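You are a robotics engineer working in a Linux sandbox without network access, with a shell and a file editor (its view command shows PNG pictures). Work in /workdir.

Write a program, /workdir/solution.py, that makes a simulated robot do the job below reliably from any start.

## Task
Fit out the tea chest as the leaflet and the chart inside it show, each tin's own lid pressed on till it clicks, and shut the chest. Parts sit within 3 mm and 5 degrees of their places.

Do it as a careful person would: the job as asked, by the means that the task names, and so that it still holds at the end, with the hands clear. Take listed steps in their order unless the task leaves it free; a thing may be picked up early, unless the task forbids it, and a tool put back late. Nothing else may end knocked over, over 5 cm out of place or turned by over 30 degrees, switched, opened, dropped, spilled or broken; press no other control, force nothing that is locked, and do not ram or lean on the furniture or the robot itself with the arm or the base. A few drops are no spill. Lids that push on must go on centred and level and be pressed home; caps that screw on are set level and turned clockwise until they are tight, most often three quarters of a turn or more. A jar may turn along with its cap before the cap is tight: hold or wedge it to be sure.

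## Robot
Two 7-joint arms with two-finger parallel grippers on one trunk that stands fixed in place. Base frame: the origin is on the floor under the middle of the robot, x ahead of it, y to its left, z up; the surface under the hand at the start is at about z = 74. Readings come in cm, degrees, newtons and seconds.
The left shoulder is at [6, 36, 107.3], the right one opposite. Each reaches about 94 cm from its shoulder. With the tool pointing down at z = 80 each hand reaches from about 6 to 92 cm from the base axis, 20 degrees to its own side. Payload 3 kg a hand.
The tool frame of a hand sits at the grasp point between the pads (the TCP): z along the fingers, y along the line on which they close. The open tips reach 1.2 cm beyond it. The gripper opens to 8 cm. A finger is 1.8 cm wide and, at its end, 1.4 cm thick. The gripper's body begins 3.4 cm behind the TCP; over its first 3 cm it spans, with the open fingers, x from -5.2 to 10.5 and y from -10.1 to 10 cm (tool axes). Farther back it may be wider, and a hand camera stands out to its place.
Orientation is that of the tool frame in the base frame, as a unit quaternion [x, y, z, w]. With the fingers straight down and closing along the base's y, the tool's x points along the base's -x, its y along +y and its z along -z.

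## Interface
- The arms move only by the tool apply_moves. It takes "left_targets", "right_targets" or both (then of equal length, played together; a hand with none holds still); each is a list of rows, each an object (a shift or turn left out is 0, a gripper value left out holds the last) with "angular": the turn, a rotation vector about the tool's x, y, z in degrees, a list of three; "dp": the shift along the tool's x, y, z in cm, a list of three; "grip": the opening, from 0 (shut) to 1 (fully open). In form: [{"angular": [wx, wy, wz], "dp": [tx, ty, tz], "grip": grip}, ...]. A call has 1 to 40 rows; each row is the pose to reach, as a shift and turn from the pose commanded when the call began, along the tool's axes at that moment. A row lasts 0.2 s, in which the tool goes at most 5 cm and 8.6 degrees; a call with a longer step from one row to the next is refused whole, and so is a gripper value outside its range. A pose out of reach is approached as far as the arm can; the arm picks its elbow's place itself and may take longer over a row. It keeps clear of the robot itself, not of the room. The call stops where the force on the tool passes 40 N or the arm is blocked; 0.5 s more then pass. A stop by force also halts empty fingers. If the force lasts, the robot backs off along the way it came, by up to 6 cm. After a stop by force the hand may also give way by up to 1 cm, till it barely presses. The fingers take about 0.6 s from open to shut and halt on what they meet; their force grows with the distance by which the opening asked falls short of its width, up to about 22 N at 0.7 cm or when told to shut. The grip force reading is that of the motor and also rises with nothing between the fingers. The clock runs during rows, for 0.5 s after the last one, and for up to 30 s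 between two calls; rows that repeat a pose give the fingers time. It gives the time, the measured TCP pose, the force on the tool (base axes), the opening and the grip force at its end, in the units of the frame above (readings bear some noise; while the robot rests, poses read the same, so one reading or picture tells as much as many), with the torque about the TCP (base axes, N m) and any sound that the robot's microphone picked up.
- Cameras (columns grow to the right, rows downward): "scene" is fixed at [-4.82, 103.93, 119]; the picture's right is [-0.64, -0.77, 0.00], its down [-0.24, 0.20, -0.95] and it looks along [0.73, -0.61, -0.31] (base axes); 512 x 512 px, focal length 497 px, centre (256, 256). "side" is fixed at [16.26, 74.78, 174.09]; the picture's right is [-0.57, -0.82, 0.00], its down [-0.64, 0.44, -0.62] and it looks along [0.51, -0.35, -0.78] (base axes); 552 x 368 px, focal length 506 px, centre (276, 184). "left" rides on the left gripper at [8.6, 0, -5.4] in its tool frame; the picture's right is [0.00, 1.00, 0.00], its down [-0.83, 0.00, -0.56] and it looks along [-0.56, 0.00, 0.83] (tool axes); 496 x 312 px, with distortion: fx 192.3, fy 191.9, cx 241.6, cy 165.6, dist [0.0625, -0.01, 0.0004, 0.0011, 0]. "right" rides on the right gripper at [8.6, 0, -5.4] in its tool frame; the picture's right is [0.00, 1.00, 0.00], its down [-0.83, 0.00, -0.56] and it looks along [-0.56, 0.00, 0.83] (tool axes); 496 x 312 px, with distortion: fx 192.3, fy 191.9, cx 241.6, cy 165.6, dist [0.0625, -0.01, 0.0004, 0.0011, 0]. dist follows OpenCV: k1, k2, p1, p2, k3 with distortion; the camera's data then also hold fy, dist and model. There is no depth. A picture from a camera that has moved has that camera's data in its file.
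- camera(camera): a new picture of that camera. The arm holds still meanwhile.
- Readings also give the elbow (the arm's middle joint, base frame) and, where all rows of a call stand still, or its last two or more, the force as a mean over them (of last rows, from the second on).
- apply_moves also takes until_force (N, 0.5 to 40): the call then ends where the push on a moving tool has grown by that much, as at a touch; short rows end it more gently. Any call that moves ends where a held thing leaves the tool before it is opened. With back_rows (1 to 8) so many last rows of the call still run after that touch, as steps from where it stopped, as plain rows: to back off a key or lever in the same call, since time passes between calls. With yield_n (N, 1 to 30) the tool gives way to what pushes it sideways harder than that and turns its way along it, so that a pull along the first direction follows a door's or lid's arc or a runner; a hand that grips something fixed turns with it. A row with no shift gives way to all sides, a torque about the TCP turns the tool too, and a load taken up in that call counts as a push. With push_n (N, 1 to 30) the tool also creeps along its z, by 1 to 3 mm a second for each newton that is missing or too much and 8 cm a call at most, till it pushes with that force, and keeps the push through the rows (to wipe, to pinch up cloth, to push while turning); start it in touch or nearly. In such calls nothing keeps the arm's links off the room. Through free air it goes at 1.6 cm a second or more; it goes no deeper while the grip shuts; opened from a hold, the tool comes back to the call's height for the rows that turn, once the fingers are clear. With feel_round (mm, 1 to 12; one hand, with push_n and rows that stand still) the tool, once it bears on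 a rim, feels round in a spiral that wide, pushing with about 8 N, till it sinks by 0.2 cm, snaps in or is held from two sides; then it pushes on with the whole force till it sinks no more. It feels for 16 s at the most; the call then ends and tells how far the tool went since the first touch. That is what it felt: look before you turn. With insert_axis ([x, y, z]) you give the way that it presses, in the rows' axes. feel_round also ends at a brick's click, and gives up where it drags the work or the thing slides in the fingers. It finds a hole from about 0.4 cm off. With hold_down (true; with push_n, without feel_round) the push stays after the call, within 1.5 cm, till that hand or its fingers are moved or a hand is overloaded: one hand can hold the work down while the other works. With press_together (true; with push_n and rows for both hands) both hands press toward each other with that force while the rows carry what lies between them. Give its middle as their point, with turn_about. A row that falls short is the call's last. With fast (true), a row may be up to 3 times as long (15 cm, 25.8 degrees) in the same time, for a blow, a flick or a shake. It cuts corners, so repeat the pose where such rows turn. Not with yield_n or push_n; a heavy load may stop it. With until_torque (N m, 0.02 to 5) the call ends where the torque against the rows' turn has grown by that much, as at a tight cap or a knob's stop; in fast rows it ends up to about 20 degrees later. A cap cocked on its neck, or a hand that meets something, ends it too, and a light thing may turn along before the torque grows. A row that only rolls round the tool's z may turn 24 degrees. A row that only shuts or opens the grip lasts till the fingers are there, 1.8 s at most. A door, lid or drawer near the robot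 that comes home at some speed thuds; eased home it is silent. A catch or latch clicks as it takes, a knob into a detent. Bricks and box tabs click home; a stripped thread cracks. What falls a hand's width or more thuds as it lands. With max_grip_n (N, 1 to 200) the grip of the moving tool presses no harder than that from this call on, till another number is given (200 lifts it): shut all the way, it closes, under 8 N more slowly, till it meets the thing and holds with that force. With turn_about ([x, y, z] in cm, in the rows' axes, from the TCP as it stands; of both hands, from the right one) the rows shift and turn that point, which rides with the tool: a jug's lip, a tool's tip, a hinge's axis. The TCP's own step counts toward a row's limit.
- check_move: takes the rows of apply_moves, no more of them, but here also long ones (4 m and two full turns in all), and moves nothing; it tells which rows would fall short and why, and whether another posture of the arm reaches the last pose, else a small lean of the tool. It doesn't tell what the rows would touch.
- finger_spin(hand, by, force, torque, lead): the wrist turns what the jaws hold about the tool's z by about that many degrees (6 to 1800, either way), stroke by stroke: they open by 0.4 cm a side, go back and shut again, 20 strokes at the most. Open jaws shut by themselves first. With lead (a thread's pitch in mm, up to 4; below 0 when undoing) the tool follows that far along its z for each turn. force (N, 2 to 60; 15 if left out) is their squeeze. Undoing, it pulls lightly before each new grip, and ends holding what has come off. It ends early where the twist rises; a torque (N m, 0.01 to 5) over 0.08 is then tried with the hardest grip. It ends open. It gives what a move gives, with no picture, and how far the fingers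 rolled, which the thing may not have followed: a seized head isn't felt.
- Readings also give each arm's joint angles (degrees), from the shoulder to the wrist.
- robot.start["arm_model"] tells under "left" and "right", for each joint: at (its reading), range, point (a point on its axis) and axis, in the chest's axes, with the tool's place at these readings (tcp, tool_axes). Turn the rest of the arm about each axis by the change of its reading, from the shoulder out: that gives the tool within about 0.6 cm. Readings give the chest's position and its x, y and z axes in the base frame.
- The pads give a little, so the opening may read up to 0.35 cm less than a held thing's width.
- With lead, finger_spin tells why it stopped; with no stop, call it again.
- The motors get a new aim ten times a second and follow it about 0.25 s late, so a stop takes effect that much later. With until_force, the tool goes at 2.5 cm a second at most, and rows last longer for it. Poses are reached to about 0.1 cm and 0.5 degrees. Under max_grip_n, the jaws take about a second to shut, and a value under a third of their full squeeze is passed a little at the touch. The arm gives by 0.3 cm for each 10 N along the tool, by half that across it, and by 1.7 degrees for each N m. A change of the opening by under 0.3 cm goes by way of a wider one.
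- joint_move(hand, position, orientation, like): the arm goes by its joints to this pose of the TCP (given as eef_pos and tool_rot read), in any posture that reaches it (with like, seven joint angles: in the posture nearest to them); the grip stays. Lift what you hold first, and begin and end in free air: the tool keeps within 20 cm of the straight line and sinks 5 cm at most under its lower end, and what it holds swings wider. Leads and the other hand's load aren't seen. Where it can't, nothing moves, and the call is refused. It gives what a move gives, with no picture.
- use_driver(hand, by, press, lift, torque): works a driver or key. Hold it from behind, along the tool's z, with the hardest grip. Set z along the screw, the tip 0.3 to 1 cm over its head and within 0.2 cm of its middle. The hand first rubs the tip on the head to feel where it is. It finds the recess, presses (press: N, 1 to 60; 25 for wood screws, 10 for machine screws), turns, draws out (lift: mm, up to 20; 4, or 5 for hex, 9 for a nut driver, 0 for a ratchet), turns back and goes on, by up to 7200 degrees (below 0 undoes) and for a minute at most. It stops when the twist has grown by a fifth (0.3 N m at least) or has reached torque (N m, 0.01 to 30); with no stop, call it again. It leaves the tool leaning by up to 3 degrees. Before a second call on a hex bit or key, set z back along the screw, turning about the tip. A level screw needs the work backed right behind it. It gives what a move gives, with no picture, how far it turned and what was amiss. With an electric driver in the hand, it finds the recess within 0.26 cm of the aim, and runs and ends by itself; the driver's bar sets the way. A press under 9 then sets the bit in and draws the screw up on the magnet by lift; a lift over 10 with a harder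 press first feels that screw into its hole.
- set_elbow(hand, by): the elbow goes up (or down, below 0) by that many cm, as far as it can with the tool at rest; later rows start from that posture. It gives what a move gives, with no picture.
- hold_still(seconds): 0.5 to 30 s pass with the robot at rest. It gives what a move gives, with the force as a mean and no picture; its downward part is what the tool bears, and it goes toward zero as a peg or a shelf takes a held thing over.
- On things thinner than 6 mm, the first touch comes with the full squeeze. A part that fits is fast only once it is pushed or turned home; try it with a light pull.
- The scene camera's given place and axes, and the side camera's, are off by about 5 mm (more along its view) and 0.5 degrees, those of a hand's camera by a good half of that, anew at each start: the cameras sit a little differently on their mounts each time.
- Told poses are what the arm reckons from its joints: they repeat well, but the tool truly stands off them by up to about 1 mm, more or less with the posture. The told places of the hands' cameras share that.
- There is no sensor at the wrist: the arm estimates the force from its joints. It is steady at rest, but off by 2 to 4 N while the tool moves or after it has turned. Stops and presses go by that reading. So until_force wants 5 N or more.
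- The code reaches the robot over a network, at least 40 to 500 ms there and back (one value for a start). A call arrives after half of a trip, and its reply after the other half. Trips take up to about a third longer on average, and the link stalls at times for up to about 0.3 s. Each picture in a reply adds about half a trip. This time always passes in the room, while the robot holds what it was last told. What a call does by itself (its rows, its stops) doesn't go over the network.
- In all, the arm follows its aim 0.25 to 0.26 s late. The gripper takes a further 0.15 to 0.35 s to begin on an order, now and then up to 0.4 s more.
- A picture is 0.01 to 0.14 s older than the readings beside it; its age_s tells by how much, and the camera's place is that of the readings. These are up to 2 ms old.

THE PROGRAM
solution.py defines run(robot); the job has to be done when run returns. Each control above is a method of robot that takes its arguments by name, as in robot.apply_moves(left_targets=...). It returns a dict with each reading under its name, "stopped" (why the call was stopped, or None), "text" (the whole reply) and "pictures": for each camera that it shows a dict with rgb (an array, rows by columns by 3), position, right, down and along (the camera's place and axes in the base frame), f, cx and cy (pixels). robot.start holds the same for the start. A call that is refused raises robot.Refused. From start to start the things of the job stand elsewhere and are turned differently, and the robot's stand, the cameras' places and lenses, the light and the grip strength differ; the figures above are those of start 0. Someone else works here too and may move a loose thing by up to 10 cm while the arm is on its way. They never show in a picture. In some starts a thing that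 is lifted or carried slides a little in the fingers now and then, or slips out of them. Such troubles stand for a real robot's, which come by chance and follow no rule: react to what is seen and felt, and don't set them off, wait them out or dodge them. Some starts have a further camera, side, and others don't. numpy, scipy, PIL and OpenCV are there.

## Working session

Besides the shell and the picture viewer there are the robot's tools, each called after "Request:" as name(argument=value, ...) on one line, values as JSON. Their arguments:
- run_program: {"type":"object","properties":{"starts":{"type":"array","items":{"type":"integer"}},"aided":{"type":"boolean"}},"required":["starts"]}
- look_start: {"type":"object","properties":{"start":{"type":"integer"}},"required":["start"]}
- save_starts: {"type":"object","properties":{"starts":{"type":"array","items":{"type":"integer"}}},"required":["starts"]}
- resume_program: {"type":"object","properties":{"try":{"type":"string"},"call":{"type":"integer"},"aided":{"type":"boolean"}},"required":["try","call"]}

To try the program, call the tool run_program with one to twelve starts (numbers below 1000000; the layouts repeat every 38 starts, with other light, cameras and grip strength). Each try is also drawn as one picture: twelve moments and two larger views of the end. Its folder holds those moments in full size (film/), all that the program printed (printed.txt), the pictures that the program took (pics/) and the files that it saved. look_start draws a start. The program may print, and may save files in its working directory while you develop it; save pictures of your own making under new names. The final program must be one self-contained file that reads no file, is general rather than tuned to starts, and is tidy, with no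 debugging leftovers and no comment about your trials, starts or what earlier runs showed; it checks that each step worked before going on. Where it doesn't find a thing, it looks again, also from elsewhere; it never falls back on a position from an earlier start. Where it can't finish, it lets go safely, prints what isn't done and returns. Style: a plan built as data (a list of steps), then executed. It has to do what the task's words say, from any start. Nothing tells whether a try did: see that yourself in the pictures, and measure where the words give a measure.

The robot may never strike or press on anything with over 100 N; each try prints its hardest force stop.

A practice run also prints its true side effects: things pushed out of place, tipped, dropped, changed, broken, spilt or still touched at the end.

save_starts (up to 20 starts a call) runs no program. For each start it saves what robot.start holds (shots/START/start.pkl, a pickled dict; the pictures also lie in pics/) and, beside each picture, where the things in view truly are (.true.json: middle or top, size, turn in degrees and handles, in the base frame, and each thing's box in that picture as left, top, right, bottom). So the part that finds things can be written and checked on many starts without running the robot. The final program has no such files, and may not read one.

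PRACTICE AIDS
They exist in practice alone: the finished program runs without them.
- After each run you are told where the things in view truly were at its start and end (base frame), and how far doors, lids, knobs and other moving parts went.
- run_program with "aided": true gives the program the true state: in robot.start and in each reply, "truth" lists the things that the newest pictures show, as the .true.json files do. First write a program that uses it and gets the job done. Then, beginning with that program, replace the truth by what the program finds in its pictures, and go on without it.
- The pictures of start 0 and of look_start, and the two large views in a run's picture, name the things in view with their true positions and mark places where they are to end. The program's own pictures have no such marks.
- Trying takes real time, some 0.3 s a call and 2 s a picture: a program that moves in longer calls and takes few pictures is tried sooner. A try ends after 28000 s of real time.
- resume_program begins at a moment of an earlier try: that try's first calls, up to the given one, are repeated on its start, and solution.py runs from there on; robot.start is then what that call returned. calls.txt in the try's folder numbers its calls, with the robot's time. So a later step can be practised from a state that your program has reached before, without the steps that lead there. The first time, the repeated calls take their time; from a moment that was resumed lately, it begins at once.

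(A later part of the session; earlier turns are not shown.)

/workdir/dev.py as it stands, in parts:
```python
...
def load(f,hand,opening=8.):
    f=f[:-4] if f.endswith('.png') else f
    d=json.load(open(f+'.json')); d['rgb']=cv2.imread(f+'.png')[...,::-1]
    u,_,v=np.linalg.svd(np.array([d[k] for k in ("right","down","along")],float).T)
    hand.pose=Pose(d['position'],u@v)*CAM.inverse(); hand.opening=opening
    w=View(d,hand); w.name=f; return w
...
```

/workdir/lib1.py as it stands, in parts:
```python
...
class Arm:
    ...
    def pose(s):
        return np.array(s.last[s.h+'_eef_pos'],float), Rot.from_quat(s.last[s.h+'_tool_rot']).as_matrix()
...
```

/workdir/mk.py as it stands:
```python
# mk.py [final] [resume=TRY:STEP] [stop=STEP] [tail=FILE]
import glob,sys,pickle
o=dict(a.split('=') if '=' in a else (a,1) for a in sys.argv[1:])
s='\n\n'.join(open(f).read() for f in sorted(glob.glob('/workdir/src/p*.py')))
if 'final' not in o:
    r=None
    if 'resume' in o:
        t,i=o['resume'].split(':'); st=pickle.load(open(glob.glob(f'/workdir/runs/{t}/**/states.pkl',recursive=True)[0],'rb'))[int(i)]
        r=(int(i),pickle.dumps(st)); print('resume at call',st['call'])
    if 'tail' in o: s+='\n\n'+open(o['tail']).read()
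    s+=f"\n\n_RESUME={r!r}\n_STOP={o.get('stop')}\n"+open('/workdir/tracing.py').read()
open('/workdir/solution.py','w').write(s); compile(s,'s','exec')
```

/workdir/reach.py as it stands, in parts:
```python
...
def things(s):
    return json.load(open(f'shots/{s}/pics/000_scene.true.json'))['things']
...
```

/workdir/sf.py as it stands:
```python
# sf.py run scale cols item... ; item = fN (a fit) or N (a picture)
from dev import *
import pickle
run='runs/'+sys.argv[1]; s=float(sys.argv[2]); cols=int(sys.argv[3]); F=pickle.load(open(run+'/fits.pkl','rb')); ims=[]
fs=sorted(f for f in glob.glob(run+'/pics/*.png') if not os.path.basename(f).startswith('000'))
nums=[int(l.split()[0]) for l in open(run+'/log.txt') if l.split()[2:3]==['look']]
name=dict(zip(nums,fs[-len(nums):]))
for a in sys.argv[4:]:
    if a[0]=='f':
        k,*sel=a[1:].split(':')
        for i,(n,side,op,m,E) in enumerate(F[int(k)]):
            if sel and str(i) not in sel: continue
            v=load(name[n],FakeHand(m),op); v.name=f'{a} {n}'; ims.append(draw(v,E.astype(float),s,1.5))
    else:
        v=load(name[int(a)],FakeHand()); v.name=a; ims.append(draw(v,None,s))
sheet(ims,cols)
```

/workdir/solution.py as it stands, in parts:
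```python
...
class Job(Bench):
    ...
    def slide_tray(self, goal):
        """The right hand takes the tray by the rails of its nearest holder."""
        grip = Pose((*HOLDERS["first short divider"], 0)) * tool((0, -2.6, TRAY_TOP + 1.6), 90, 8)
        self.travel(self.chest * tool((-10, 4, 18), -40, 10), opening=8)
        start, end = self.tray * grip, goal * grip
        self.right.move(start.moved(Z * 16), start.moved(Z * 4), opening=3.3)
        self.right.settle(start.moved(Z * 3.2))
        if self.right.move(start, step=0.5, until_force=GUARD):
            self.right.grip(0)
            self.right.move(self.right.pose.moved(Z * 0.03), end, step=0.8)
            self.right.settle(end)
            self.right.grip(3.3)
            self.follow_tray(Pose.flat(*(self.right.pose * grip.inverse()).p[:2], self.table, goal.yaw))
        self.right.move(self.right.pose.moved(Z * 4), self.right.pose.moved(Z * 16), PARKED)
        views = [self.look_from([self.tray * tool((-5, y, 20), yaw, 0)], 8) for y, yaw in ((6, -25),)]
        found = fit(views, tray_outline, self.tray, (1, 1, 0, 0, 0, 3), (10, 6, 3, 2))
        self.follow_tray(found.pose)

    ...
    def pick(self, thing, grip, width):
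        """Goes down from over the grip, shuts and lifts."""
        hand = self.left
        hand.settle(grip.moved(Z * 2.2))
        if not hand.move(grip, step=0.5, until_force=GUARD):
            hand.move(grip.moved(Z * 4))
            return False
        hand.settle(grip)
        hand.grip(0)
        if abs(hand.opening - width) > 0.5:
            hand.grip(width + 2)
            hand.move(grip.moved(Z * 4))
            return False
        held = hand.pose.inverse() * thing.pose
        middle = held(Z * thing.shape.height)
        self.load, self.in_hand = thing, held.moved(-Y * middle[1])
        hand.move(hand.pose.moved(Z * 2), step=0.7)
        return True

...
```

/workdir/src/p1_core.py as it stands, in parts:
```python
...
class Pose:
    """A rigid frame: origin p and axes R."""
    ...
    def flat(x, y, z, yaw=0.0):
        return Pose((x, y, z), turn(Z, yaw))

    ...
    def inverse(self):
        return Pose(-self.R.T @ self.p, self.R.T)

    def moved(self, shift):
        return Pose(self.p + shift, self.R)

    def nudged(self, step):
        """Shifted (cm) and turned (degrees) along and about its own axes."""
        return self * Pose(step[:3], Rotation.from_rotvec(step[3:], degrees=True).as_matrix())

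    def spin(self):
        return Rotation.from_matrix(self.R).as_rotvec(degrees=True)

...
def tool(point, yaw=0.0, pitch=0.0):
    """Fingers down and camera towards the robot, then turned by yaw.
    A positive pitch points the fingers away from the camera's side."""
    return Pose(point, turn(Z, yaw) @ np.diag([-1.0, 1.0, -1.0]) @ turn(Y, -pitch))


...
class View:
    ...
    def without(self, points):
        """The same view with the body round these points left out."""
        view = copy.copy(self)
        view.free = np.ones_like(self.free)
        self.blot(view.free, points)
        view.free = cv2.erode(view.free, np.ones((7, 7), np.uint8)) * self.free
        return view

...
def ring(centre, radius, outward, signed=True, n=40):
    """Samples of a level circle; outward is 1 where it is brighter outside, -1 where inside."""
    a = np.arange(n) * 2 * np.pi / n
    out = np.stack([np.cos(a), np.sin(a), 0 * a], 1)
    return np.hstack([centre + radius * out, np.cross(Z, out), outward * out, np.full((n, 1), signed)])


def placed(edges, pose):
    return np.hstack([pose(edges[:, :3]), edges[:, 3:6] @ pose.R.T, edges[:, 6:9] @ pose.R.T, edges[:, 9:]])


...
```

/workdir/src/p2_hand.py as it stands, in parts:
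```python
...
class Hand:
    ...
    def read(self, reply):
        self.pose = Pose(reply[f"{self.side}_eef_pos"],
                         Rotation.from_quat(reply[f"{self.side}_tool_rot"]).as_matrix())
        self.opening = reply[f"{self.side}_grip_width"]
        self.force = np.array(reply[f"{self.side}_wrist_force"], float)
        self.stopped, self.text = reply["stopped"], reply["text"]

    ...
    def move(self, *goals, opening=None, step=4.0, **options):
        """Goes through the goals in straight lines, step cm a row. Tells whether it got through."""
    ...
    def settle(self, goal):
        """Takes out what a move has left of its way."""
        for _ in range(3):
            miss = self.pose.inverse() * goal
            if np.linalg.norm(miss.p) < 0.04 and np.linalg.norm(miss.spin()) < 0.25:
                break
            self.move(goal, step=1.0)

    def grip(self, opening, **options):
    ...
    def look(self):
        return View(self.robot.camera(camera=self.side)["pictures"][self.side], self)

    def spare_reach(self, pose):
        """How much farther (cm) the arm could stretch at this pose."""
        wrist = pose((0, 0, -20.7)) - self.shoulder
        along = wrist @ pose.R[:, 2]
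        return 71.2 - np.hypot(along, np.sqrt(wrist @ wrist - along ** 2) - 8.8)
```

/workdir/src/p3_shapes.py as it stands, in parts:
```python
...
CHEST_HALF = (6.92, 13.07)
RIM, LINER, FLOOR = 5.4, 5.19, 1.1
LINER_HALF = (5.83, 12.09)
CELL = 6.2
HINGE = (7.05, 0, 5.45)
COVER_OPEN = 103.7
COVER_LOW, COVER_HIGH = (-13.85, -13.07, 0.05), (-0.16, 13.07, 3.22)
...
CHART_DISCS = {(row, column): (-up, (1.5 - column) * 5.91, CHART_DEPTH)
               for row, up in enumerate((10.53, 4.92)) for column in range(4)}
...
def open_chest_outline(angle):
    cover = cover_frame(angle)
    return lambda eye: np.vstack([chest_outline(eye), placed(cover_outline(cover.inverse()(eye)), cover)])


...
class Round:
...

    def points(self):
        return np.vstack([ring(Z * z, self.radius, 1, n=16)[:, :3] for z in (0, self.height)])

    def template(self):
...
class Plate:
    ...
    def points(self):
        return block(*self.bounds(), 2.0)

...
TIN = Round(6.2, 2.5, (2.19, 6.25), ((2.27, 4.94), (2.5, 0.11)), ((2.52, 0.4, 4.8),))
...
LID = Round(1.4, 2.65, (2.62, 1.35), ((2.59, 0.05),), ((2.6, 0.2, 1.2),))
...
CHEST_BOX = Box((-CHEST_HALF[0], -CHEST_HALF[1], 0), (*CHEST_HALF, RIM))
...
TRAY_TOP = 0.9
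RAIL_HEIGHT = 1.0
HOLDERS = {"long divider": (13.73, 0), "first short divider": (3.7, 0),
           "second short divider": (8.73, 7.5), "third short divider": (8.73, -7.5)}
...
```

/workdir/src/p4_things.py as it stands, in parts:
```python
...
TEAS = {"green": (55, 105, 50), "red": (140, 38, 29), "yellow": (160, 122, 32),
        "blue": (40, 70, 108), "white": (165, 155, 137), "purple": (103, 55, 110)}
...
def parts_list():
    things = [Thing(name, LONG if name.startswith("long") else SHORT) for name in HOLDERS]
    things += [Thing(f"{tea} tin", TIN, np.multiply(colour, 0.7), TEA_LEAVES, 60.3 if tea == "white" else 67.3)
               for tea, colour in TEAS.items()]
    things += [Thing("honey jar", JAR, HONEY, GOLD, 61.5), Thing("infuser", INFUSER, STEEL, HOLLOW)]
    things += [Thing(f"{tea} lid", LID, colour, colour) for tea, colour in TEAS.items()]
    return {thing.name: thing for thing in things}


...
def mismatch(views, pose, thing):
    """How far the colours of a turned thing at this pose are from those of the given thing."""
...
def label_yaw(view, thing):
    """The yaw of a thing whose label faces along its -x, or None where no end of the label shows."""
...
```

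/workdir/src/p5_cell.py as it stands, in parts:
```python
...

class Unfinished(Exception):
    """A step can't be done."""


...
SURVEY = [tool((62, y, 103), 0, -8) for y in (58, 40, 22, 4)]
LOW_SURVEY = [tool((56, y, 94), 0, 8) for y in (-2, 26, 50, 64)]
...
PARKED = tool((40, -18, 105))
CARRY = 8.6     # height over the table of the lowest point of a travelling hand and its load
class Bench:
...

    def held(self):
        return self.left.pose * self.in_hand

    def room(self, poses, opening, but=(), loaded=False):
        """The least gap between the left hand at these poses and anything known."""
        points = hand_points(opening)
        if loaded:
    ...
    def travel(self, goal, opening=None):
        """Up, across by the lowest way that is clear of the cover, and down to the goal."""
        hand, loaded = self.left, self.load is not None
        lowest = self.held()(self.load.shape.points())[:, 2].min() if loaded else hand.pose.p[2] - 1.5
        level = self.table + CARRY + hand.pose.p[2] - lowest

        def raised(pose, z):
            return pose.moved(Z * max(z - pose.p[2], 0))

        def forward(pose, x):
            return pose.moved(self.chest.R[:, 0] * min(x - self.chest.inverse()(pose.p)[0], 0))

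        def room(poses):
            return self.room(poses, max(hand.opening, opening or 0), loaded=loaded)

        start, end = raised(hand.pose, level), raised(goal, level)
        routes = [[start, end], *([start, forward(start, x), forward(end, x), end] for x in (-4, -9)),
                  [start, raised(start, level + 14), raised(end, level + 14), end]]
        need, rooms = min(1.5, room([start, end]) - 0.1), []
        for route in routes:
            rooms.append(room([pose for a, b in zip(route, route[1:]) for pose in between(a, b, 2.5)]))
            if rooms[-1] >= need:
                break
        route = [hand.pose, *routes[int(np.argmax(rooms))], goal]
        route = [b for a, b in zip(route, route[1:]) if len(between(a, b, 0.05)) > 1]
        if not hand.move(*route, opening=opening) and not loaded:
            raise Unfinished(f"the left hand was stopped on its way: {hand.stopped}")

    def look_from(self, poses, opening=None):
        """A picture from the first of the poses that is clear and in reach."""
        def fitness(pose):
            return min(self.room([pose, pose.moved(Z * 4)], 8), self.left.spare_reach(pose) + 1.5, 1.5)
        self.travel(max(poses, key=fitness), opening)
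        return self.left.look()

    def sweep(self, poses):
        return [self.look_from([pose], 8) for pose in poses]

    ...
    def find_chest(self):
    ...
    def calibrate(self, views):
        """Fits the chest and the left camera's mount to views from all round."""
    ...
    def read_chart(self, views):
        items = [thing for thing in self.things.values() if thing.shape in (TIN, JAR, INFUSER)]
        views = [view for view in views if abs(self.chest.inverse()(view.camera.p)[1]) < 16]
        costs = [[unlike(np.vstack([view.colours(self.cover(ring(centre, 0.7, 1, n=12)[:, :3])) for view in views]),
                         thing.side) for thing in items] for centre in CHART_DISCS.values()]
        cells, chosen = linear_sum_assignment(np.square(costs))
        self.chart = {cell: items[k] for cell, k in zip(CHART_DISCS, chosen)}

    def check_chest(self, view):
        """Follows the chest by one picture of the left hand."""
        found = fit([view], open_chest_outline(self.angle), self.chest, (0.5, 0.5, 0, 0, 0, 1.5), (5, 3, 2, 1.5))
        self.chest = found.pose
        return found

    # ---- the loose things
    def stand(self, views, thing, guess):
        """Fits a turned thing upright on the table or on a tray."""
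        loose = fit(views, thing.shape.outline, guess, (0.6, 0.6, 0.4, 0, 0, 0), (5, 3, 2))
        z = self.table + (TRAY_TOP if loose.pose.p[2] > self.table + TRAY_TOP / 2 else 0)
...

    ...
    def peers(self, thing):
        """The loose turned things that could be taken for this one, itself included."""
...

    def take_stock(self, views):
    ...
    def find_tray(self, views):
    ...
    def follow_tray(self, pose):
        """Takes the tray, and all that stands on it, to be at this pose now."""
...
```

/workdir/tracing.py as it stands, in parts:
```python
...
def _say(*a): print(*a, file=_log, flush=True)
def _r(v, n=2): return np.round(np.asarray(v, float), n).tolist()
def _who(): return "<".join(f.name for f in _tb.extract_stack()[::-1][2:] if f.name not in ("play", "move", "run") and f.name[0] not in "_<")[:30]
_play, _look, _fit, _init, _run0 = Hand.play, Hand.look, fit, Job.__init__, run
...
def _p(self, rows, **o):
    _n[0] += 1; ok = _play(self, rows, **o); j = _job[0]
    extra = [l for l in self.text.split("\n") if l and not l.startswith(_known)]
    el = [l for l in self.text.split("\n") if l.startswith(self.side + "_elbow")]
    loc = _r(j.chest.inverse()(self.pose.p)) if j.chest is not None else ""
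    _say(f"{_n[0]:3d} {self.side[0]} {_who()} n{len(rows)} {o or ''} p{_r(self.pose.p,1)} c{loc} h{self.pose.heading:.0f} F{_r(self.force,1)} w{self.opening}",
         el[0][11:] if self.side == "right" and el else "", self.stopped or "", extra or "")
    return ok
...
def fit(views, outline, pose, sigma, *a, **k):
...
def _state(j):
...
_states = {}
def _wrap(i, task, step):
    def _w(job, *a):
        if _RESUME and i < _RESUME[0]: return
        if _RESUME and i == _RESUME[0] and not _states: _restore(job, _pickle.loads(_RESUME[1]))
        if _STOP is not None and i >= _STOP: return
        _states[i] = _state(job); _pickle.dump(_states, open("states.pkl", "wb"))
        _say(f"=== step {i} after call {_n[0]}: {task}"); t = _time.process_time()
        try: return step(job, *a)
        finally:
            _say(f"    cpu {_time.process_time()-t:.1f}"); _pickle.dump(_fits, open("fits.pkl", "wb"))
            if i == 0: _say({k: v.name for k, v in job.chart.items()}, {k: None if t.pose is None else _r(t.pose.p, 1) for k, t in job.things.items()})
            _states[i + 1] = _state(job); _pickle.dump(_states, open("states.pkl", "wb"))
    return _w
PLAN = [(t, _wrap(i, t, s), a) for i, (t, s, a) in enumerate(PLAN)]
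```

View /workdir/start0/pics/000_side.png

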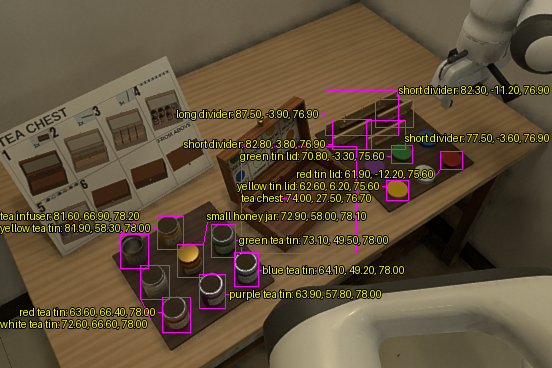

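View /workdir/start0/pics/000_scene.png

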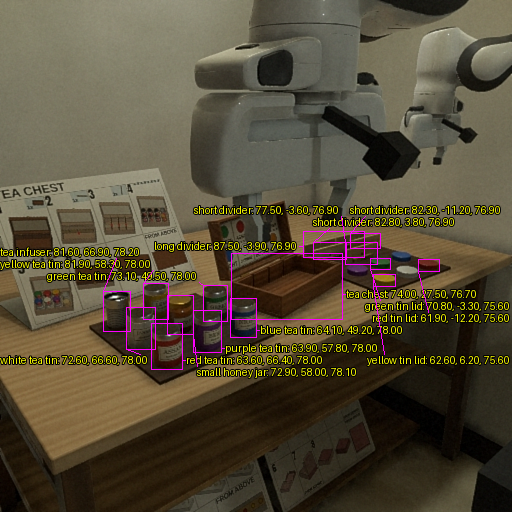

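```bash
cd /workdir; cp -r src tmp/src_v1; python - <<'E'
import re
def sub(f,a,b):
    s=open(f).read(); assert s.count(a)==1,(f,a,s.count(a)); open(f,'w').write(s.replace(a,b))
sub('src/p3_shapes.py','RIM, LINER, FLOOR = 5.4, 5.19, 1.1','RIM, LINER, FLOOR = 5.4, 5.19, 1.0')
sub('src/p3_shapes.py','COVER_OPEN = 103.7','COVER_OPEN = 103.6')
sub('src/p2_hand.py','''        for _ in range(3):
            miss = self.pose.inverse() * goal
            if np.linalg.norm(miss.p) < 0.04 and np.linalg.norm(miss.spin()) < 0.25:
                break
            self.move(goal, step=1.0)
''','''        for _ in range(3):
            miss = self.pose.inverse() * goal
            if np.linalg.norm(miss.p) < 0.07 and np.linalg.norm(miss.spin()) < 0.3:
                break
            self.move(self.pose.nudged(0.7 * np.r_[miss.p, miss.spin()]), step=1.0)
''')
sub('src/p3_shapes.py','''    def points(self):
        return np.vstack([ring(Z * z, self.radius, 1, n=16)[:, :3] for z in (0, self.height)])
''','''    def points(self, hidden=0.0):
        return np.vstack([ring(Z * z, self.radius, 1, n=16)[:, :3] for z in (hidden, self.height)])
''')
sub('src/p5_cell.py','''class Unfinished(Exception):
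    """A step can't be done."""
''','''class Setback(Exception):
    """A step went wrong."""
''')
s=open('src/p5_cell.py').read().replace('Unfinished','Setback'); open('src/p5_cell.py','w').write(s)
sub('src/p5_cell.py','''        if not hand.move(*route, opening=opening) and not loaded:
            raise Setback(f"the left hand was stopped on its way: {hand.stopped}")
''','''        self.go(*route, opening=opening)

    def go(self, *goals, **options):
        """A move of the left hand that has to get through, load and all."""
        if not self.left.move(*goals, **options):
            raise Setback(f"the left hand was {self.left.stopped}")
        if self.load and not self.holding():
            raise Setback(f"the {self.load.name} has left the hand")
''')
sub('src/p5_cell.py','''    def held(self):
        return self.left.pose * self.in_hand
''','''    def held(self):
        return self.left.pose * self.in_hand

    def holding(self):
        return abs(self.left.opening - 2 * self.load.shape.radius) < min(0.6, self.load.shape.radius)
''')
sub('src/p5_cell.py','''        found = fit([view], open_chest_outline(self.angle), self.chest, (0.5, 0.5, 0, 0, 0, 1.5), (5, 3, 2, 1.5))
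        self.chest = found.pose
        return found
''','''        found = fit([self.unobscured(view)], open_chest_outline(self.angle), self.chest, (0.5, 0.5, 0, 0, 0, 1.5),
                    (5, 3, 2, 1.5))
        if found.support < 0.45:
            raise Setback("the chest is not where it was")
        self.follow_chest(found.pose)

    def follow_chest(self, pose):
        for thing in self.things.values():
            if thing.fitted:
                thing.pose = pose * self.chest.inverse() * thing.pose
        self.chest = pose

    def unobscured(self, view, but=None):
        """The view without the load and what stands out of the chest."""
        if self.load and self.load is not but:
            view = view.without(self.held()(self.load.shape.points()))
        for thing in self.chart.values():
            if thing.fitted and thing is not but:
                view = view.without(thing.pose(thing.shape.points(RIM - FLOOR + 0.3)))
        return view
''')
E
cat > src/p6_job.py <<'E'
# ------------------------------------------------------------------ the steps

GUARD = 7           # the push (N) at which a careful move ends
ENTRY = RIM - FLOOR
LID_SEAT = 5.0      # height of a lid's lower edge on its tin
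HOVER = 3.5


def cell_place(row, column):
    return Pose(((0.5 - row) * CELL, (1.5 - column) * CELL, FLOOR))


def plate_grip(plate):
    return tool((0, plate.offset, plate.height - 0.5), -90, 15)


class Job(Bench):

    def look_round(self):
        views = self.find_chest()
        self.read_chart(self.calibrate(views))
        views += self.sweep(LOW_SURVEY)
        self.find_tray(views)
        self.take_stock(views)

    def recover(self):
        hand = self.left
        if self.load and not self.holding():
            self.load.pose = self.load = None
        hand.move(hand.pose.moved(Z * 3), step=1)
        self.right.move(self.right.pose.moved(Z * max(0, PARKED.p[2] - 10 - self.right.pose.p[2])), PARKED)
        if not self.load:
            self.take_stock(self.sweep(SURVEY + LOW_SURVEY))

    # ---- the tray

    def slide_tray(self, goal):
        """The right hand takes the tray by the rails of its nearest holder."""
        grip = Pose((*HOLDERS["first short divider"], 0)) * tool((0, -2.6, TRAY_TOP + 1.6), 90, 8)
        self.travel(self.chest * tool((-10, 4, 18), -40, 10), opening=8)
        start, end = self.tray * grip, goal * grip
        self.right.move(start.moved(Z * 16), start.moved(Z * 4), opening=3.3)
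        self.right.settle(start.moved(Z * 3.2))
        if self.right.move(start, step=0.5, until_force=GUARD):
            self.right.grip(0)
            self.right.move(self.right.pose.moved(Z * 0.03), end, step=0.8)
            self.right.grip(3.3)
            self.follow_tray(Pose.flat(*(self.right.pose * grip.inverse()).p[:2], self.table, goal.yaw))
        self.right.move(self.right.pose.moved(Z * 4), self.right.pose.moved(Z * 16), PARKED)
        views = [self.look_from([self.tray * tool((-5, y, 20), yaw, 0)], 8) for y, yaw in ((6, -25),)]
        found = fit(views, tray_outline, self.tray, (1, 1, 0, 0, 0, 3), (10, 6, 3, 2))
        self.follow_tray(found.pose)

    def draw_tray(self):
        plates = [thing for thing in self.things.values() if isinstance(thing.shape, Plate)]
        for distance in range(15):
            shift = -distance * self.tray.R[:, 0]
            if all(self.left.spare_reach((plate.pose * plate_grip(plate.shape)).moved(shift)) > 1 for plate in plates):
                break
        self.slide_tray(self.tray.moved(shift))

    def return_tray(self):
        self.slide_tray(self.tray_home)

    # ---- picking up and putting down

    def pick(self, thing, grip):
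        """Goes down from over the grip, shuts and lifts."""
        hand, opening = self.left, self.left.opening
        self.go(grip.moved(Z * 2.2), step=1)
        self.go(grip, step=0.5, until_force=GUARD)
        hand.settle(grip)
        hand.grip(0)
        held = hand.pose.inverse() * thing.pose
        self.load, self.in_hand = thing, held.moved(-Y * held(Z * thing.shape.height)[1])
        if not self.holding():
            self.let_go(opening)
            raise Setback(f"the fingers missed the {thing.name}")
        self.go(hand.pose.moved(Z * 2), step=0.7)

    def bring(self, place, shift):
        """The pose of the hand that holds its load so far from a place in the chest."""
        return self.chest * place.moved(shift) * self.in_hand.inverse()

    def height_over(self, place):
        return self.held().p[2] - self.table - place.p[2]

    def check_load(self, views):
        """Finds how the load sits in the fingers."""
        for spans in ((4, 3, 2, 1.5), (12, 8, 5, 3, 2, 1.5)):
            held, shape = self.in_hand, self.load.shape
            found = fit(views, lambda eye: placed(shape.outline(held.inverse()(eye)), held), self.left.pose,
                        (0.3, 0.05, 0.3, 0.7, 3, 0.7), spans)
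            if found.support > 0.5:
                self.in_hand = self.left.pose.inverse() * found.pose * held
                return
        raise Setback(f"the {self.load.name} is not to be seen in the fingers")

    def let_go(self, opening):
        self.load.pose, self.load = self.held(), None
        self.left.grip(opening)

    # ---- the dividers

    def take_divider(self, thing):
        plate = thing.shape

        def outline(eye):
            return plate.outline(eye, RAIL_HEIGHT + 0.2)

        views = [self.look_from([thing.pose * tool((-4, 4, 12), -40, 10)], 8)]
        thing.pose = fit(views, outline, thing.pose, (0.2, 0.6, 0, 0, 0, 1), (6, 4, 2, 1.5)).pose
        views.append(self.look_from([(thing.pose * plate_grip(plate)).moved(Z * HOVER)], 2.8))
        found = fit(views, outline, thing.pose, (0.2, 0.3, 0, 0, 0, 1), (4, 2, 1.5))
        if found.support < 0.5:
            raise Setback(f"the {thing.name} is not where it was")
        thing.pose = found.pose
        self.pick(thing, thing.pose * plate_grip(plate))

    def fit_divider(self, name, place, watch):
        thing, hand = self.things[name], self.left
        if not self.load:
            self.take_divider(thing)
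        self.travel(self.bring(place, (-1.5, 0, ENTRY + 1.0)))
        self.right.move((self.chest * watch).moved(Z * 10), self.chest * watch, opening=8)
        views = [hand.look(), self.right.look()]
        self.check_chest(views[0])
        fit([self.unobscured(views[1])], open_chest_outline(self.angle), self.chest,
            (0,) * 6, (10, 6, 4, 2, 1.5), calibrate=True)
        self.check_load(views)
        self.go(self.bring(place, Z * (ENTRY + 0.3)), step=0.7)
        hand.settle(self.bring(place, Z * (ENTRY + 0.3)))
        hand.move(self.bring(place, Z * (ENTRY - 1.3)), step=0.25, until_force=GUARD)
        if self.height_over(place) > ENTRY - 0.9:
            raise Setback(f"the {name} missed its grooves")
        hand.move(self.bring(place, Z * -0.8), step=0.25, until_force=16)
        if self.height_over(place) > 0.25:
            raise Setback(f"the {name} stuck in its grooves")
        self.let_go(2.2)
        thing.fitted = True
        self.go(hand.pose.moved(Z * 2.5), hand.pose.moved(Z * 5 - self.chest.R[:, 0] * 2), step=1.5)
        fit([hand.look(), self.right.look()], lambda eye: thing.shape.outline(eye, 3.0), self.chest * place,
            (0.2, 0, 0.4, 1, 0, 1), (4, 3, 2, 1.5))
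        self.right.move(self.right.pose.moved(Z * 10), PARKED)

    # ---- tins, jar, infuser and lids

    def spot(self, view, thing):
        """Follows a turned thing by a close view."""
        found = self.stand([view], thing, thing.pose)
        costs = {other: mismatch([view], found.pose, other) for other in self.peers(thing)}
        if found.support < 0.5 or costs[thing] > min(costs.values()) + 0.1:
            raise Setback(f"the {thing.name} is not where it was")
        thing.pose = found.pose

    def find_label(self, thing):
        yaws = []
        for side in (-40, 40, -100, 100):
            view = self.look_from([thing.pose * tool(Z * (thing.shape.height + HOVER), side, 12)], 8)
            self.spot(view, thing)
            yaw = label_yaw(view, thing)
            _say("   label", yaw)
            if yaw is not None:
                agreeing = [other for other in yaws if abs(other - yaw) < 6]
                yaws.append(yaw)
                thing.pose = Pose.flat(*thing.pose.p, np.mean([yaw, *agreeing]))
                if agreeing:
                    break

    def choose_grip(self, thing, place, way):
        """The grip, in the thing's frame, that leaves the most room at both ends."""
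        shape = thing.shape
        depth = -0.25 if shape is LID else min(shape.height + FLOOR - RIM - 1.55, 0.6)

        def room(poses, opening):
            return min(self.room(poses, 2 * shape.radius + opening, but=(thing, *([CHEST_BOX] if opening < 1 else []))),
                       *(self.left.spare_reach(pose) for pose in poses))

        def taking(grip):
            return room([thing.pose * grip], 1.6)

        def putting(grip):
            return room([self.chest * place.moved(shift) * grip for shift in way], 0.7)

        def merit(grip):
            rooms = [putting(grip), *([taking(grip)] if thing.label else [])]
            return min(*rooms, 0.8) + 0.02 * min(rooms) - 0.002 * abs(grip.tilt - 168)

        grip = max((tool(Z * (shape.height - depth), yaw, pitch) for yaw in range(-55, 56, 5) for pitch in (8, 12, 16)),
                   key=merit)
        if not thing.label:
            headings = sorted(range(-90, 91, 10), key=lambda heading: abs(heading + 10))
            thing.pose = Pose.flat(*thing.pose.p, 0)
            yaw = max((heading - grip.heading for heading in headings),
                      key=lambda yaw: min(taking(Pose.flat(0, 0, 0, yaw) * grip), 0.8 if shape is not LID else 0.2))
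            thing.pose = Pose.flat(*thing.pose.p, yaw)
        _say("   grip", grip.heading, 180 - grip.tilt, taking(grip), putting(grip))
        return grip

    def take_round(self, thing, place, way):
        if thing.pose is None:
            raise Setback(f"the {thing.name} is not to be seen")
        if thing.label:
            self.find_label(thing)
        grip = self.choose_grip(thing, place, way)
        self.spot(self.look_from([(thing.pose * grip).moved(Z * HOVER)], 2 * thing.shape.radius + 1.6), thing)
        self.pick(thing, thing.pose * grip)

    def withdraw(self):
        """Lets go in the chest and backs off for a picture."""
        hand, front = self.left, -self.chest.R[:, 0]
        self.let_go(2 * self.load.shape.radius + 0.7)
        self.go(hand.pose.moved(Z * 2.2), hand.pose.moved(Z * 4.5 + front * 2), step=1)
        return hand.look()

    def fit_item(self, cell):
        thing, hand, place = self.chart[cell], self.left, cell_place(*cell)
        way = [(-3, 0, CARRY - FLOOR), Z * (ENTRY + 0.6), Z * 2, Z * 0]
        if not self.load:
            self.take_round(thing, place, way)
        self.travel(self.bring(place, way[0]))
        view = hand.look()
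        self.check_chest(view)
        self.check_load([view])
        self.go(self.bring(place, way[1]), step=1)
        hand.settle(self.bring(place, way[1]))
        hand.move(self.bring(place, Z * 0.3), step=0.5, until_force=GUARD)
        if self.height_over(place) > 1:
            raise Setback(f"the {thing.name} missed its cell")
        hand.settle(self.bring(place, Z * 0.3))
        hand.move(self.bring(place, Z * -0.4), step=0.12, until_force=5)
        view = self.withdraw()
        thing.fitted = True
        self.check_chest(view)
        found = fit([view], lambda eye: thing.shape.outline(eye, ENTRY), self.chest * place,
                    (0.4, 0.4, 0.3, 0, 0, 0), (5, 3, 2, 1.5))
        found = fit([view], lambda eye: thing.shape.outline(eye, ENTRY), self.chest * place,
                    (0.4, 0.4, 0, 0, 0, 0), (5, 3, 2, 1.5))
        thing.pose = found.pose

    def fit_lid(self, tea):
        tin, lid, hand = self.things[f"{tea} tin"], self.things[f"{tea} lid"], self.left
        way = [(-2.5, 0, 6), Z * 1.8, Z * 0]

        def place():
            return self.chest.inverse() * tin.pose.moved(Z * LID_SEAT)

        if not self.load:
            self.take_round(lid, place(), way)
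        self.travel(self.bring(place(), way[0]))
        view = hand.look()
        self.check_chest(view)
        self.check_load([view])
        tin.pose = fit([view.without(self.held()(LID.points()))], lambda eye: TIN.outline(eye, ENTRY), tin.pose,
                       (0.2, 0.2, 0, 0, 0, 0), (3, 2, 1.5)).pose
        self.go(self.bring(place(), way[1]), step=1)
        hand.settle(self.bring(place(), way[1]))
        hand.look()
        hand.move(self.bring(place(), Z * -0.3), step=0.15, until_force=6)
        hand.look()
        hand.move(self.bring(place(), Z * -1.0), step=0.15, until_force=25)
        _say("   height", self.height_over(place()))
        view = self.withdraw()
        lid.fitted = True
        fit([view], LID.outline, self.chest * place(), (0.3, 0.3, 0.4, 2, 2, 0), (5, 3, 2, 1.5))
E
cat > src/p9_plan.py <<'E'
TRIES = 2
PLAN = [
    ("find the chest and the parts, and read the chart", Job.look_round, ()),
    ("draw the tray of dividers within reach", Job.draw_tray, ()),
    ("fit the long divider", Job.fit_divider, ("long divider", Pose(Z * FLOOR), tool((-15, -6, 11), 15, 28))),
    *((f"fit the {name}", Job.fit_divider, (name, Pose.flat(0, y, FLOOR, 90), tool((-7, y - 17, 11), 65, 28)))
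      for name, y in (("second short divider", CELL), ("third short divider", 0), ("first short divider", -CELL))),
    ("push the tray back", Job.return_tray, ()),
    *((f"fill cell {column + 1} of the {('back', 'front')[row]} row", Job.fit_item, ((row, column),))
      for row, column in CHART_DISCS),
    *((f"press the {tea} lid on", Job.fit_lid, (tea,)) for tea in TEAS),
]


def run(robot):
    job = Job(robot)
    for done, (task, step, arguments) in enumerate(PLAN):
        for attempt in range(TRIES):
            try:
                if attempt:
                    job.recover()
                step(job, *arguments)
                break
            except Setback as trouble:
                print(f"Trying to {task}: {trouble}.")
        else:
            print("Not done:", "; ".join(task for task, _, _ in PLAN[done:]))
            return
    print("The tea chest is fitted out and shut.")
E
python - <<'E'
s=open('/workdir/tracing.py').read()
s=s.replace('''def _who(): return "<".join(f.name for f in _tb.extract_stack()[::-1][2:] if f.name not in ("play", "move", "run") and f.name[0] not in "_<")[:30]''',
'''def _who(): return "<".join([f.name for f in _tb.extract_stack()[::-1][2:] if f.name not in ("play", "move", "run", "go") and f.name[0] not in "_<"][:3])''')
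s=s.replace('''        _states[i] = _state(job); _pickle''','''        _states.setdefault(i, _state(job)); _pickle''')
s=s.replace('''        try: return step(job, *a)
''','''        try: return step(job, *a)
        except Setback as e: _say("!!! setback", e); raise
''')
s=s.replace('''            _states[i + 1] = _state(job); _pickle.dump(_states, open("states.pkl", "wb"))
''','''            if _sys.exc_info()[0] is None: _states[i + 1] = _state(job); _pickle.dump(_states, open("states.pkl", "wb"))
''')
s=s.replace('self.stopped or "", extra','(self.stopped or "")[:110], extra')
open('/workdir/tracing.py','w').write(s)
E
python mk.py
```

```text
(no output)
```

Request:
run_program(starts=[0])

```text
start 0: the program ran to its end; ended at 161 s after 91 calls; force stops 0; side effects: chest short0 is still touched; picture: runs/010_start0/film.png
truly, at the start (base frame, cm): tea chest middle [74.0, 27.5, 76.7], turned -77.0 degrees; long divider middle [87.5, -3.9, 76.9], turned -92.0 degrees; short divider middle [82.8, 3.8, 76.9], turned -92.0 degrees; short divider middle [82.3, -11.2, 76.9], turned -92.0 degrees; short divider middle [77.5, -3.6, 76.9], turned -92.0 degrees; green tea tin middle [73.1, 49.5, 78.0], turned -102.0 degrees; red tea tin middle [63.6, 66.4, 78.0], turned -88.0 degrees; yellow tea tin middle [81.9, 58.3, 78.0], turned -74.0 degrees; blue tea tin middle [64.1, 49.2, 78.0], turned -102.0 degrees; white tea tin middle [72.6, 66.6, 78.0], turned -88.0 degrees; purple tea tin middle [63.9, 57.8, 78.0], turned -74.0 degrees; tea infuser middle [81.6, 66.9, 78.2], turned -178.0 degrees; small honey jar middle [72.9, 58.0, 78.1], turned -88.0 degrees; green tin lid middle [70.8, -3.3, 75.6], turned 178.0 degrees; red tin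 lid middle [61.9, -12.2, 75.6], turned 178.0 degrees; yellow tin lid middle [62.6, 6.2, 75.6], turned 178.0 degrees
truly, at the end (base frame, cm): tea chest middle [74.1, 27.5, 76.7], turned -77.0 degrees; long divider middle [74.1, 27.5, 77.0], turned -77.0 degrees; short divider middle [72.7, 33.6, 80.1], turned 13.0 degrees; short divider middle [71.2, -10.8, 76.9], turned -92.0 degrees; short divider middle [66.5, -3.1, 76.9], turned -92.0 degrees; green tea tin middle [73.1, 49.5, 78.0], turned -102.0 degrees; red tea tin middle [63.6, 66.4, 78.0], turned -88.0 degrees; yellow tea tin middle [81.9, 58.3, 78.0], turned -74.0 degrees; blue tea tin middle [64.1, 49.2, 78.0], turned -102.0 degrees; white tea tin middle [72.6, 66.6, 78.0], turned -88.0 degrees; purple tea tin middle [63.9, 57.8, 78.0], turned -74.0 degrees; tea infuser middle [81.6, 66.9, 78.2], turned -178.0 degrees; small honey jar middle [72.9, 58.0, 78.1], turned -88.0 degrees; green tin lid middle [59.8, -2.9, 75.6], turned 178.0 degrees; red tin lid middle [51.0, -12.2, 75.6], turned -180.0 degrees; yellow tin lid middle [51.6, 6.7, 75.6], turned 178.0 degrees
Trying to fit the second short divider: the second short divider missed its grooves.
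Trying to fit the second short divider: the second short divider stuck in its grooves.
Not done: fit the second short divider; fit the third short divider; fit the first short divider; push the tray back; fill cell 1 of the back row; fill cell 2 of the back row; fill cell 3 of the back row; fill cell 4 of the back row; fill cell 1 of the front row; fill cell 2 of the front row; fill cell 3 of the front row; fill cell 4 of the front row; press the green lid on; press the red lid on; press the yellow lid on; press the blue lid on; press the white lid on; press the purple lid on
```

```bash
cd /workdir; sed -n '/=== step 2/,$p' runs/010_start0/log.txt | cut -c1-230
```

```text
=== step 2 after call 41: fit the long divider
 42 l travel<look_from<take_divider n5  p[72.6, 0.4, 86.8] c[-7.38, -26.06, 12.83] h-42 F[-1.9, -3.3, -0.3] w8.0   
 43 l look look_from<take_divider<fit_divider
      fit#12 take_divider<fit_divider [43] d[-0.19, -0.04, 0.0] r[0.0, 0.0, -0.2] -> [76.43, -3.57, 74.86] -2.3 s0.64 n68 
 44 l travel<look_from<take_divider n8  p[76.6, -1.8, 81.9] c[-4.03, -29.15, 7.94] h-93 F[-1.4, -5.2, -0.1] w2.78   
 45 l look look_from<take_divider<fit_divider
      fit#13 take_divider<fit_divider [43, 45] d[-0.03, -0.01, 0.0] r[0.0, 0.0, 0.0] -> [76.39, -3.58, 74.86] -2.3 s0.76 n151 
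 46 l pick<take_divider<fit_divider n2  p[76.4, -1.9, 80.5] c[-4.24, -29.19, 6.55] h-92 F[-2.2, -4.0, -1.9] w2.78   
 47 l pick<take_divider<fit_divider n5 {'until_force': 7} p[76.5, -1.8, 78.4] c[-4.16, -29.13, 4.4] h-92 F[-1.1, -2.0, 0.7] w2.78   
 48 l settle<pick<take_divider n1  p[76.5, -1.8, 78.4] c[-4.15, -29.1, 4.43] h-93 F[1.0, -0.6, 0.4] w2.78   
 49 l settle<pick<take_divider n1  p[76.4, -1.9, 78.4] c[-4.18, -29.13, 4.41] h-92 F[0.0, 0.9, -0.4] w2.78   
 50 l grip<pick<take_divider n1  p[76.5, -1.9, 78.4] c[-4.17, -29.14, 4.44] h-92 F[-0.1, 0.4, 0.2] w0.55   
 51 l pick<take_divider<fit_divider n3  p[76.4, -1.9, 80.4] c[-4.2, -29.18, 6.43] h-92 F[0.2, -0.1, -1.5] w0.55   
 52 l travel<fit_divider n11  p[72.1, 28.8, 83.7] c[-1.48, 1.75, 9.78] h-77 F[0.2, -1.5, 1.7] w0.55   
 53 r fit_divider n14  p[60.6, 18.2, 84.8] c[-15.12, -6.05, 10.8] h28 F[-0.4, 1.2, 1.7] w7.98 : [27.59, -17.19, 123.01]  
 54 l look fit_divider
 55 r look fit_divider
      fit#14 check_chest<fit_divider [54] d[0.06, -0.11, 0.0] r[0.0, 0.0, -0.0] -> [74.04, 27.37, 73.96] 13.0 s0.79 n85 
      fit#15 fit_divider [55] d[0.0, 0.0, 0.0] r[0.0, 0.0, 0.0] -> [74.04, 27.37, 73.96] 13.0 s0.76 n159 mount [0.11, -0.03, -0.25] [-0.03, -0.13, 0.4]
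      fit#16 check_load<fit_divider [54, 55] d[-0.01, -0.02, -0.07] r[0.0, 0.0, 0.2] -> [72.09, 28.84, 83.81] 102.8 s0.66 n101 
 56 l fit_divider n3  p[73.7, 29.0, 83.1] c[0.03, 1.66, 9.17] h-77 F[0.7, -0.7, -0.6] w0.55   
 57 l fit_divider n7 {'until_force': 7} p[73.6, 29.1, 81.5] c[-0.01, 1.75, 7.56] h-77 F[-1.6, -0.3, 1.0] w0.55   
 58 l fit_divider n16 {'until_force': 16} p[73.6, 29.0, 78.5] c[-0.01, 1.7, 4.55] h-77 F[-0.4, -0.2, 0.1] w0.55  stopped in row 16 (left hand): the force on the tool changed by as much as was asked; the commanded pose now l ["stop
 59 l grip<let_go<fit_divider n1  p[73.6, 29.0, 78.5] c[-0.0, 1.7, 4.55] h-77 F[1.5, 0.1, -0.8] w2.16   
 60 l fit_divider n5  p[71.7, 28.6, 83.4] c[-1.99, 1.76, 9.45] h-77 F[1.9, 0.2, -1.8] w2.16   
 61 l look fit_divider
 62 r look fit_divider
      fit#17 fit_divider [61, 62] d[-0.13, 0.0, 0.12] r[0.0, -0.0, 0.2] -> [73.91, 27.34, 75.08] 13.2 s0.86 n80 
 63 r fit_divider n14  p[39.9, -17.9, 105.0] c[-43.45, -36.41, 31.02] h-0 F[-2.4, 2.5, 0.4] w7.98 : [-1.3, -37.6, 139.12]  
    cpu 0.4
=== step 3 after call 63: fit the second short divider
 64 l travel<look_from<take_divider n7  p[68.1, 8.3, 87.0] c[-10.06, -17.21, 13.03] h-42 F[1.8, 2.9, -0.4] w8.0   
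 65 l look look_from<take_divider<fit_divider
      fit#18 take_divider<fit_divider [65] d[-0.16, -0.15, 0.0] r[0.0, 0.0, -0.1] -> [71.74, 4.0, 74.86] -2.3 s0.93 n65 
 66 l travel<look_from<take_divider n8  p[71.8, 5.8, 82.0] c[-7.06, -20.46, 8.01] h-93 F[0.5, 0.9, -1.0] w2.78   
 67 l look look_from<take_divider<fit_divider
      fit#19 take_divider<fit_divider [65, 67] d[-0.06, 0.05, 0.0] r[0.0, 0.0, -0.2] -> [71.69, 4.05, 74.86] -2.4 s0.96 n136 
 68 l pick<take_divider<fit_divider n2  p[71.8, 6.1, 80.5] c[-6.98, -20.21, 6.53] h-92 F[-0.1, 0.9, -0.9] w2.78   
 69 l pick<take_divider<fit_divider n5 {'until_force': 7} p[71.8, 6.1, 78.3] c[-7.03, -20.25, 4.37] h-92 F[1.1, -1.3, 0.5] w2.78   
 70 l grip<pick<take_divider n1  p[71.7, 6.1, 78.3] c[-7.04, -20.24, 4.36] h-92 F[1.2, -0.4, -0.3] w0.57   
 71 l pick<take_divider<fit_divider n3  p[71.7, 6.1, 80.3] c[-7.06, -20.24, 6.35] h-93 F[0.6, -1.3, -1.3] w0.57   
 72 l travel<fit_divider n17  p[69.2, 32.6, 83.9] c[-3.54, 6.16, 9.95] h13 F[2.7, 3.9, 0.6] w0.57   
 73 r fit_divider n15  p[69.8, 15.2, 85.1] c[-6.9, -10.9, 11.1] h78 F[0.4, -0.3, 1.3] w7.98 : [33.28, -21.21, 117.42]  
 74 l look fit_divider
 75 r look fit_divider
      fit#20 check_chest<fit_divider [74] d[-0.06, 0.09, 0.0] r[0.0, 0.0, 0.1] -> [73.96, 27.45, 73.96] 13.1 s0.68 n124 
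      fit#21 fit_divider [75] d[0.0, 0.0, 0.0] r[0.0, 0.0, 0.0] -> [73.96, 27.45, 73.96] 13.1 s0.77 n191 mount [0.18, -0.12, -0.32] [-0.13, -0.15, 0.28]
      fit#22 check_load<fit_divider [74, 75] d[0.21, -0.03, -0.04] r[-0.1, 0.1, -0.0] -> [69.0, 32.5, 83.89] -167.1 s0.87 n104 
 76 l fit_divider n3  p[70.7, 33.2, 83.2] c[-1.87, 6.3, 9.19] h13 F[2.6, 3.1, 3.0] w0.57   
 77 l settle<fit_divider n1  p[70.8, 33.1, 83.2] c[-1.82, 6.23, 9.2] h13 F[2.9, 4.3, -0.1] w0.57   
 78 l settle<fit_divider n1  p[70.8, 33.1, 83.2] c[-1.8, 6.22, 9.21] h13 F[2.7, 4.1, 0.3] w0.57   
 79 l fit_divider n7 {'until_force': 7} p[70.8, 33.2, 82.2] c[-1.8, 6.27, 8.21] h13 F[0.3, -1.1, 2.3] w0.57  stopped in row 7 (left hand): the force on the tool changed by as much as was asked; the commanded pose now li ["stopped 
!!! setback the second short divider missed its grooves
    cpu 0.4
 80 l recover n4  p[70.8, 33.2, 85.3] c[-1.77, 6.27, 11.33] h13 F[2.1, -0.6, 0.2] w0.57   
 81 r recover n15  p[39.9, -18.1, 105.0] c[-43.46, -36.62, 30.99] h-0 F[-2.3, 1.6, 0.4] w7.98 : [-1.69, -37.5, 138.99]  
=== step 3 after call 81: fit the second short divider
 82 l travel<fit_divider n3  p[69.4, 32.7, 83.8] c[-3.28, 6.15, 9.85] h13 F[0.7, -1.2, 1.0] w0.57   
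 83 r fit_divider n15  p[69.4, 15.3, 84.5] c[-7.18, -10.8, 10.58] h78 F[0.3, 0.9, 0.2] w7.98 : [33.4, -21.21, 117.1]  
 84 l look fit_divider
 85 r look fit_divider
      fit#23 check_chest<fit_divider [84] d[-0.06, 0.02, 0.0] r[0.0, 0.0, 0.0] -> [73.89, 27.46, 73.96] 13.2 s0.67 n121 
      fit#24 fit_divider [85] d[0.0, 0.0, 0.0] r[0.0, 0.0, 0.0] -> [73.89, 27.46, 73.96] 13.2 s0.77 n181 mount [0.28, -0.12, -0.34] [-0.11, -0.08, 0.24]
      fit#25 check_load<fit_divider [84, 85] d[0.02, 0.03, 0.08] r[0.0, -0.9, -0.1] -> [69.36, 32.74, 83.72] -166.9 s0.72 n94 
 86 l fit_divider n3  p[70.6, 33.1, 83.2] c[-1.87, 6.23, 9.28] h13 F[-0.2, -0.9, 2.1] w0.57   
 87 l settle<fit_divider n1  p[70.7, 33.1, 83.2] c[-1.82, 6.22, 9.26] h13 F[0.4, -1.5, 0.1] w0.57   
 88 l settle<fit_divider n1  p[70.8, 33.1, 83.2] c[-1.77, 6.24, 9.25] h13 F[-0.1, -0.7, 0.9] w0.57   
 89 l settle<fit_divider n1  p[70.8, 33.1, 83.2] c[-1.76, 6.21, 9.26] h13 F[0.7, -1.1, 1.5] w0.57   
 90 l fit_divider n7 {'until_force': 7} p[70.7, 33.0, 81.7] c[-1.88, 6.15, 7.78] h13 F[-2.0, 0.4, 1.9] w0.57   
 91 l fit_divider n17 {'until_force': 16} p[70.7, 33.1, 81.0] c[-1.85, 6.21, 7.08] h13 F[-1.7, -1.0, 1.8] w0.57  stopped in row 7 (left hand): the force on the tool changed by as much as was asked; the commanded pose now li ["stop
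!!! setback the second short divider stuck in its grooves
    cpu 0.1
```

```bash
cd /workdir; grep -E "^ ?(58|79|91) " runs/010_start0/log.txt | cut -c100-900; ls runs/010_start0/film; python sf.py 010_start0 2 2 f22 f25
```

```text
, 0.1] w0.55  stopped in row 16 (left hand): the force on the tool changed by as much as was asked; the commanded pose now l ["stopped in row 16 (left hand): the force on the tool changed by as much as was asked; the commanded pose now lies on the row's line, as far along as the tool got"]
3] w0.57  stopped in row 7 (left hand): the force on the tool changed by as much as was asked; the commanded pose now li ["stopped in row 7 (left hand): the force on the tool changed by as much as was asked; the commanded pose now lies on the row's line, as far along as the tool got"]
, 1.8] w0.57  stopped in row 7 (left hand): the force on the tool changed by as much as was asked; the commanded pose now li ["stopped in row 7 (left hand): the force on the tool changed by as much as was asked; the commanded pose now lies on the row's line, as far along as the tool got"]
00_0s.png
01_12s.png
02_22s.png
03_41s.png
04_58s.png
05_69s.png
06_81s.png
07_92s.png
08_105s.png
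09_129s.png
10_146s.png
11_161s.png
```

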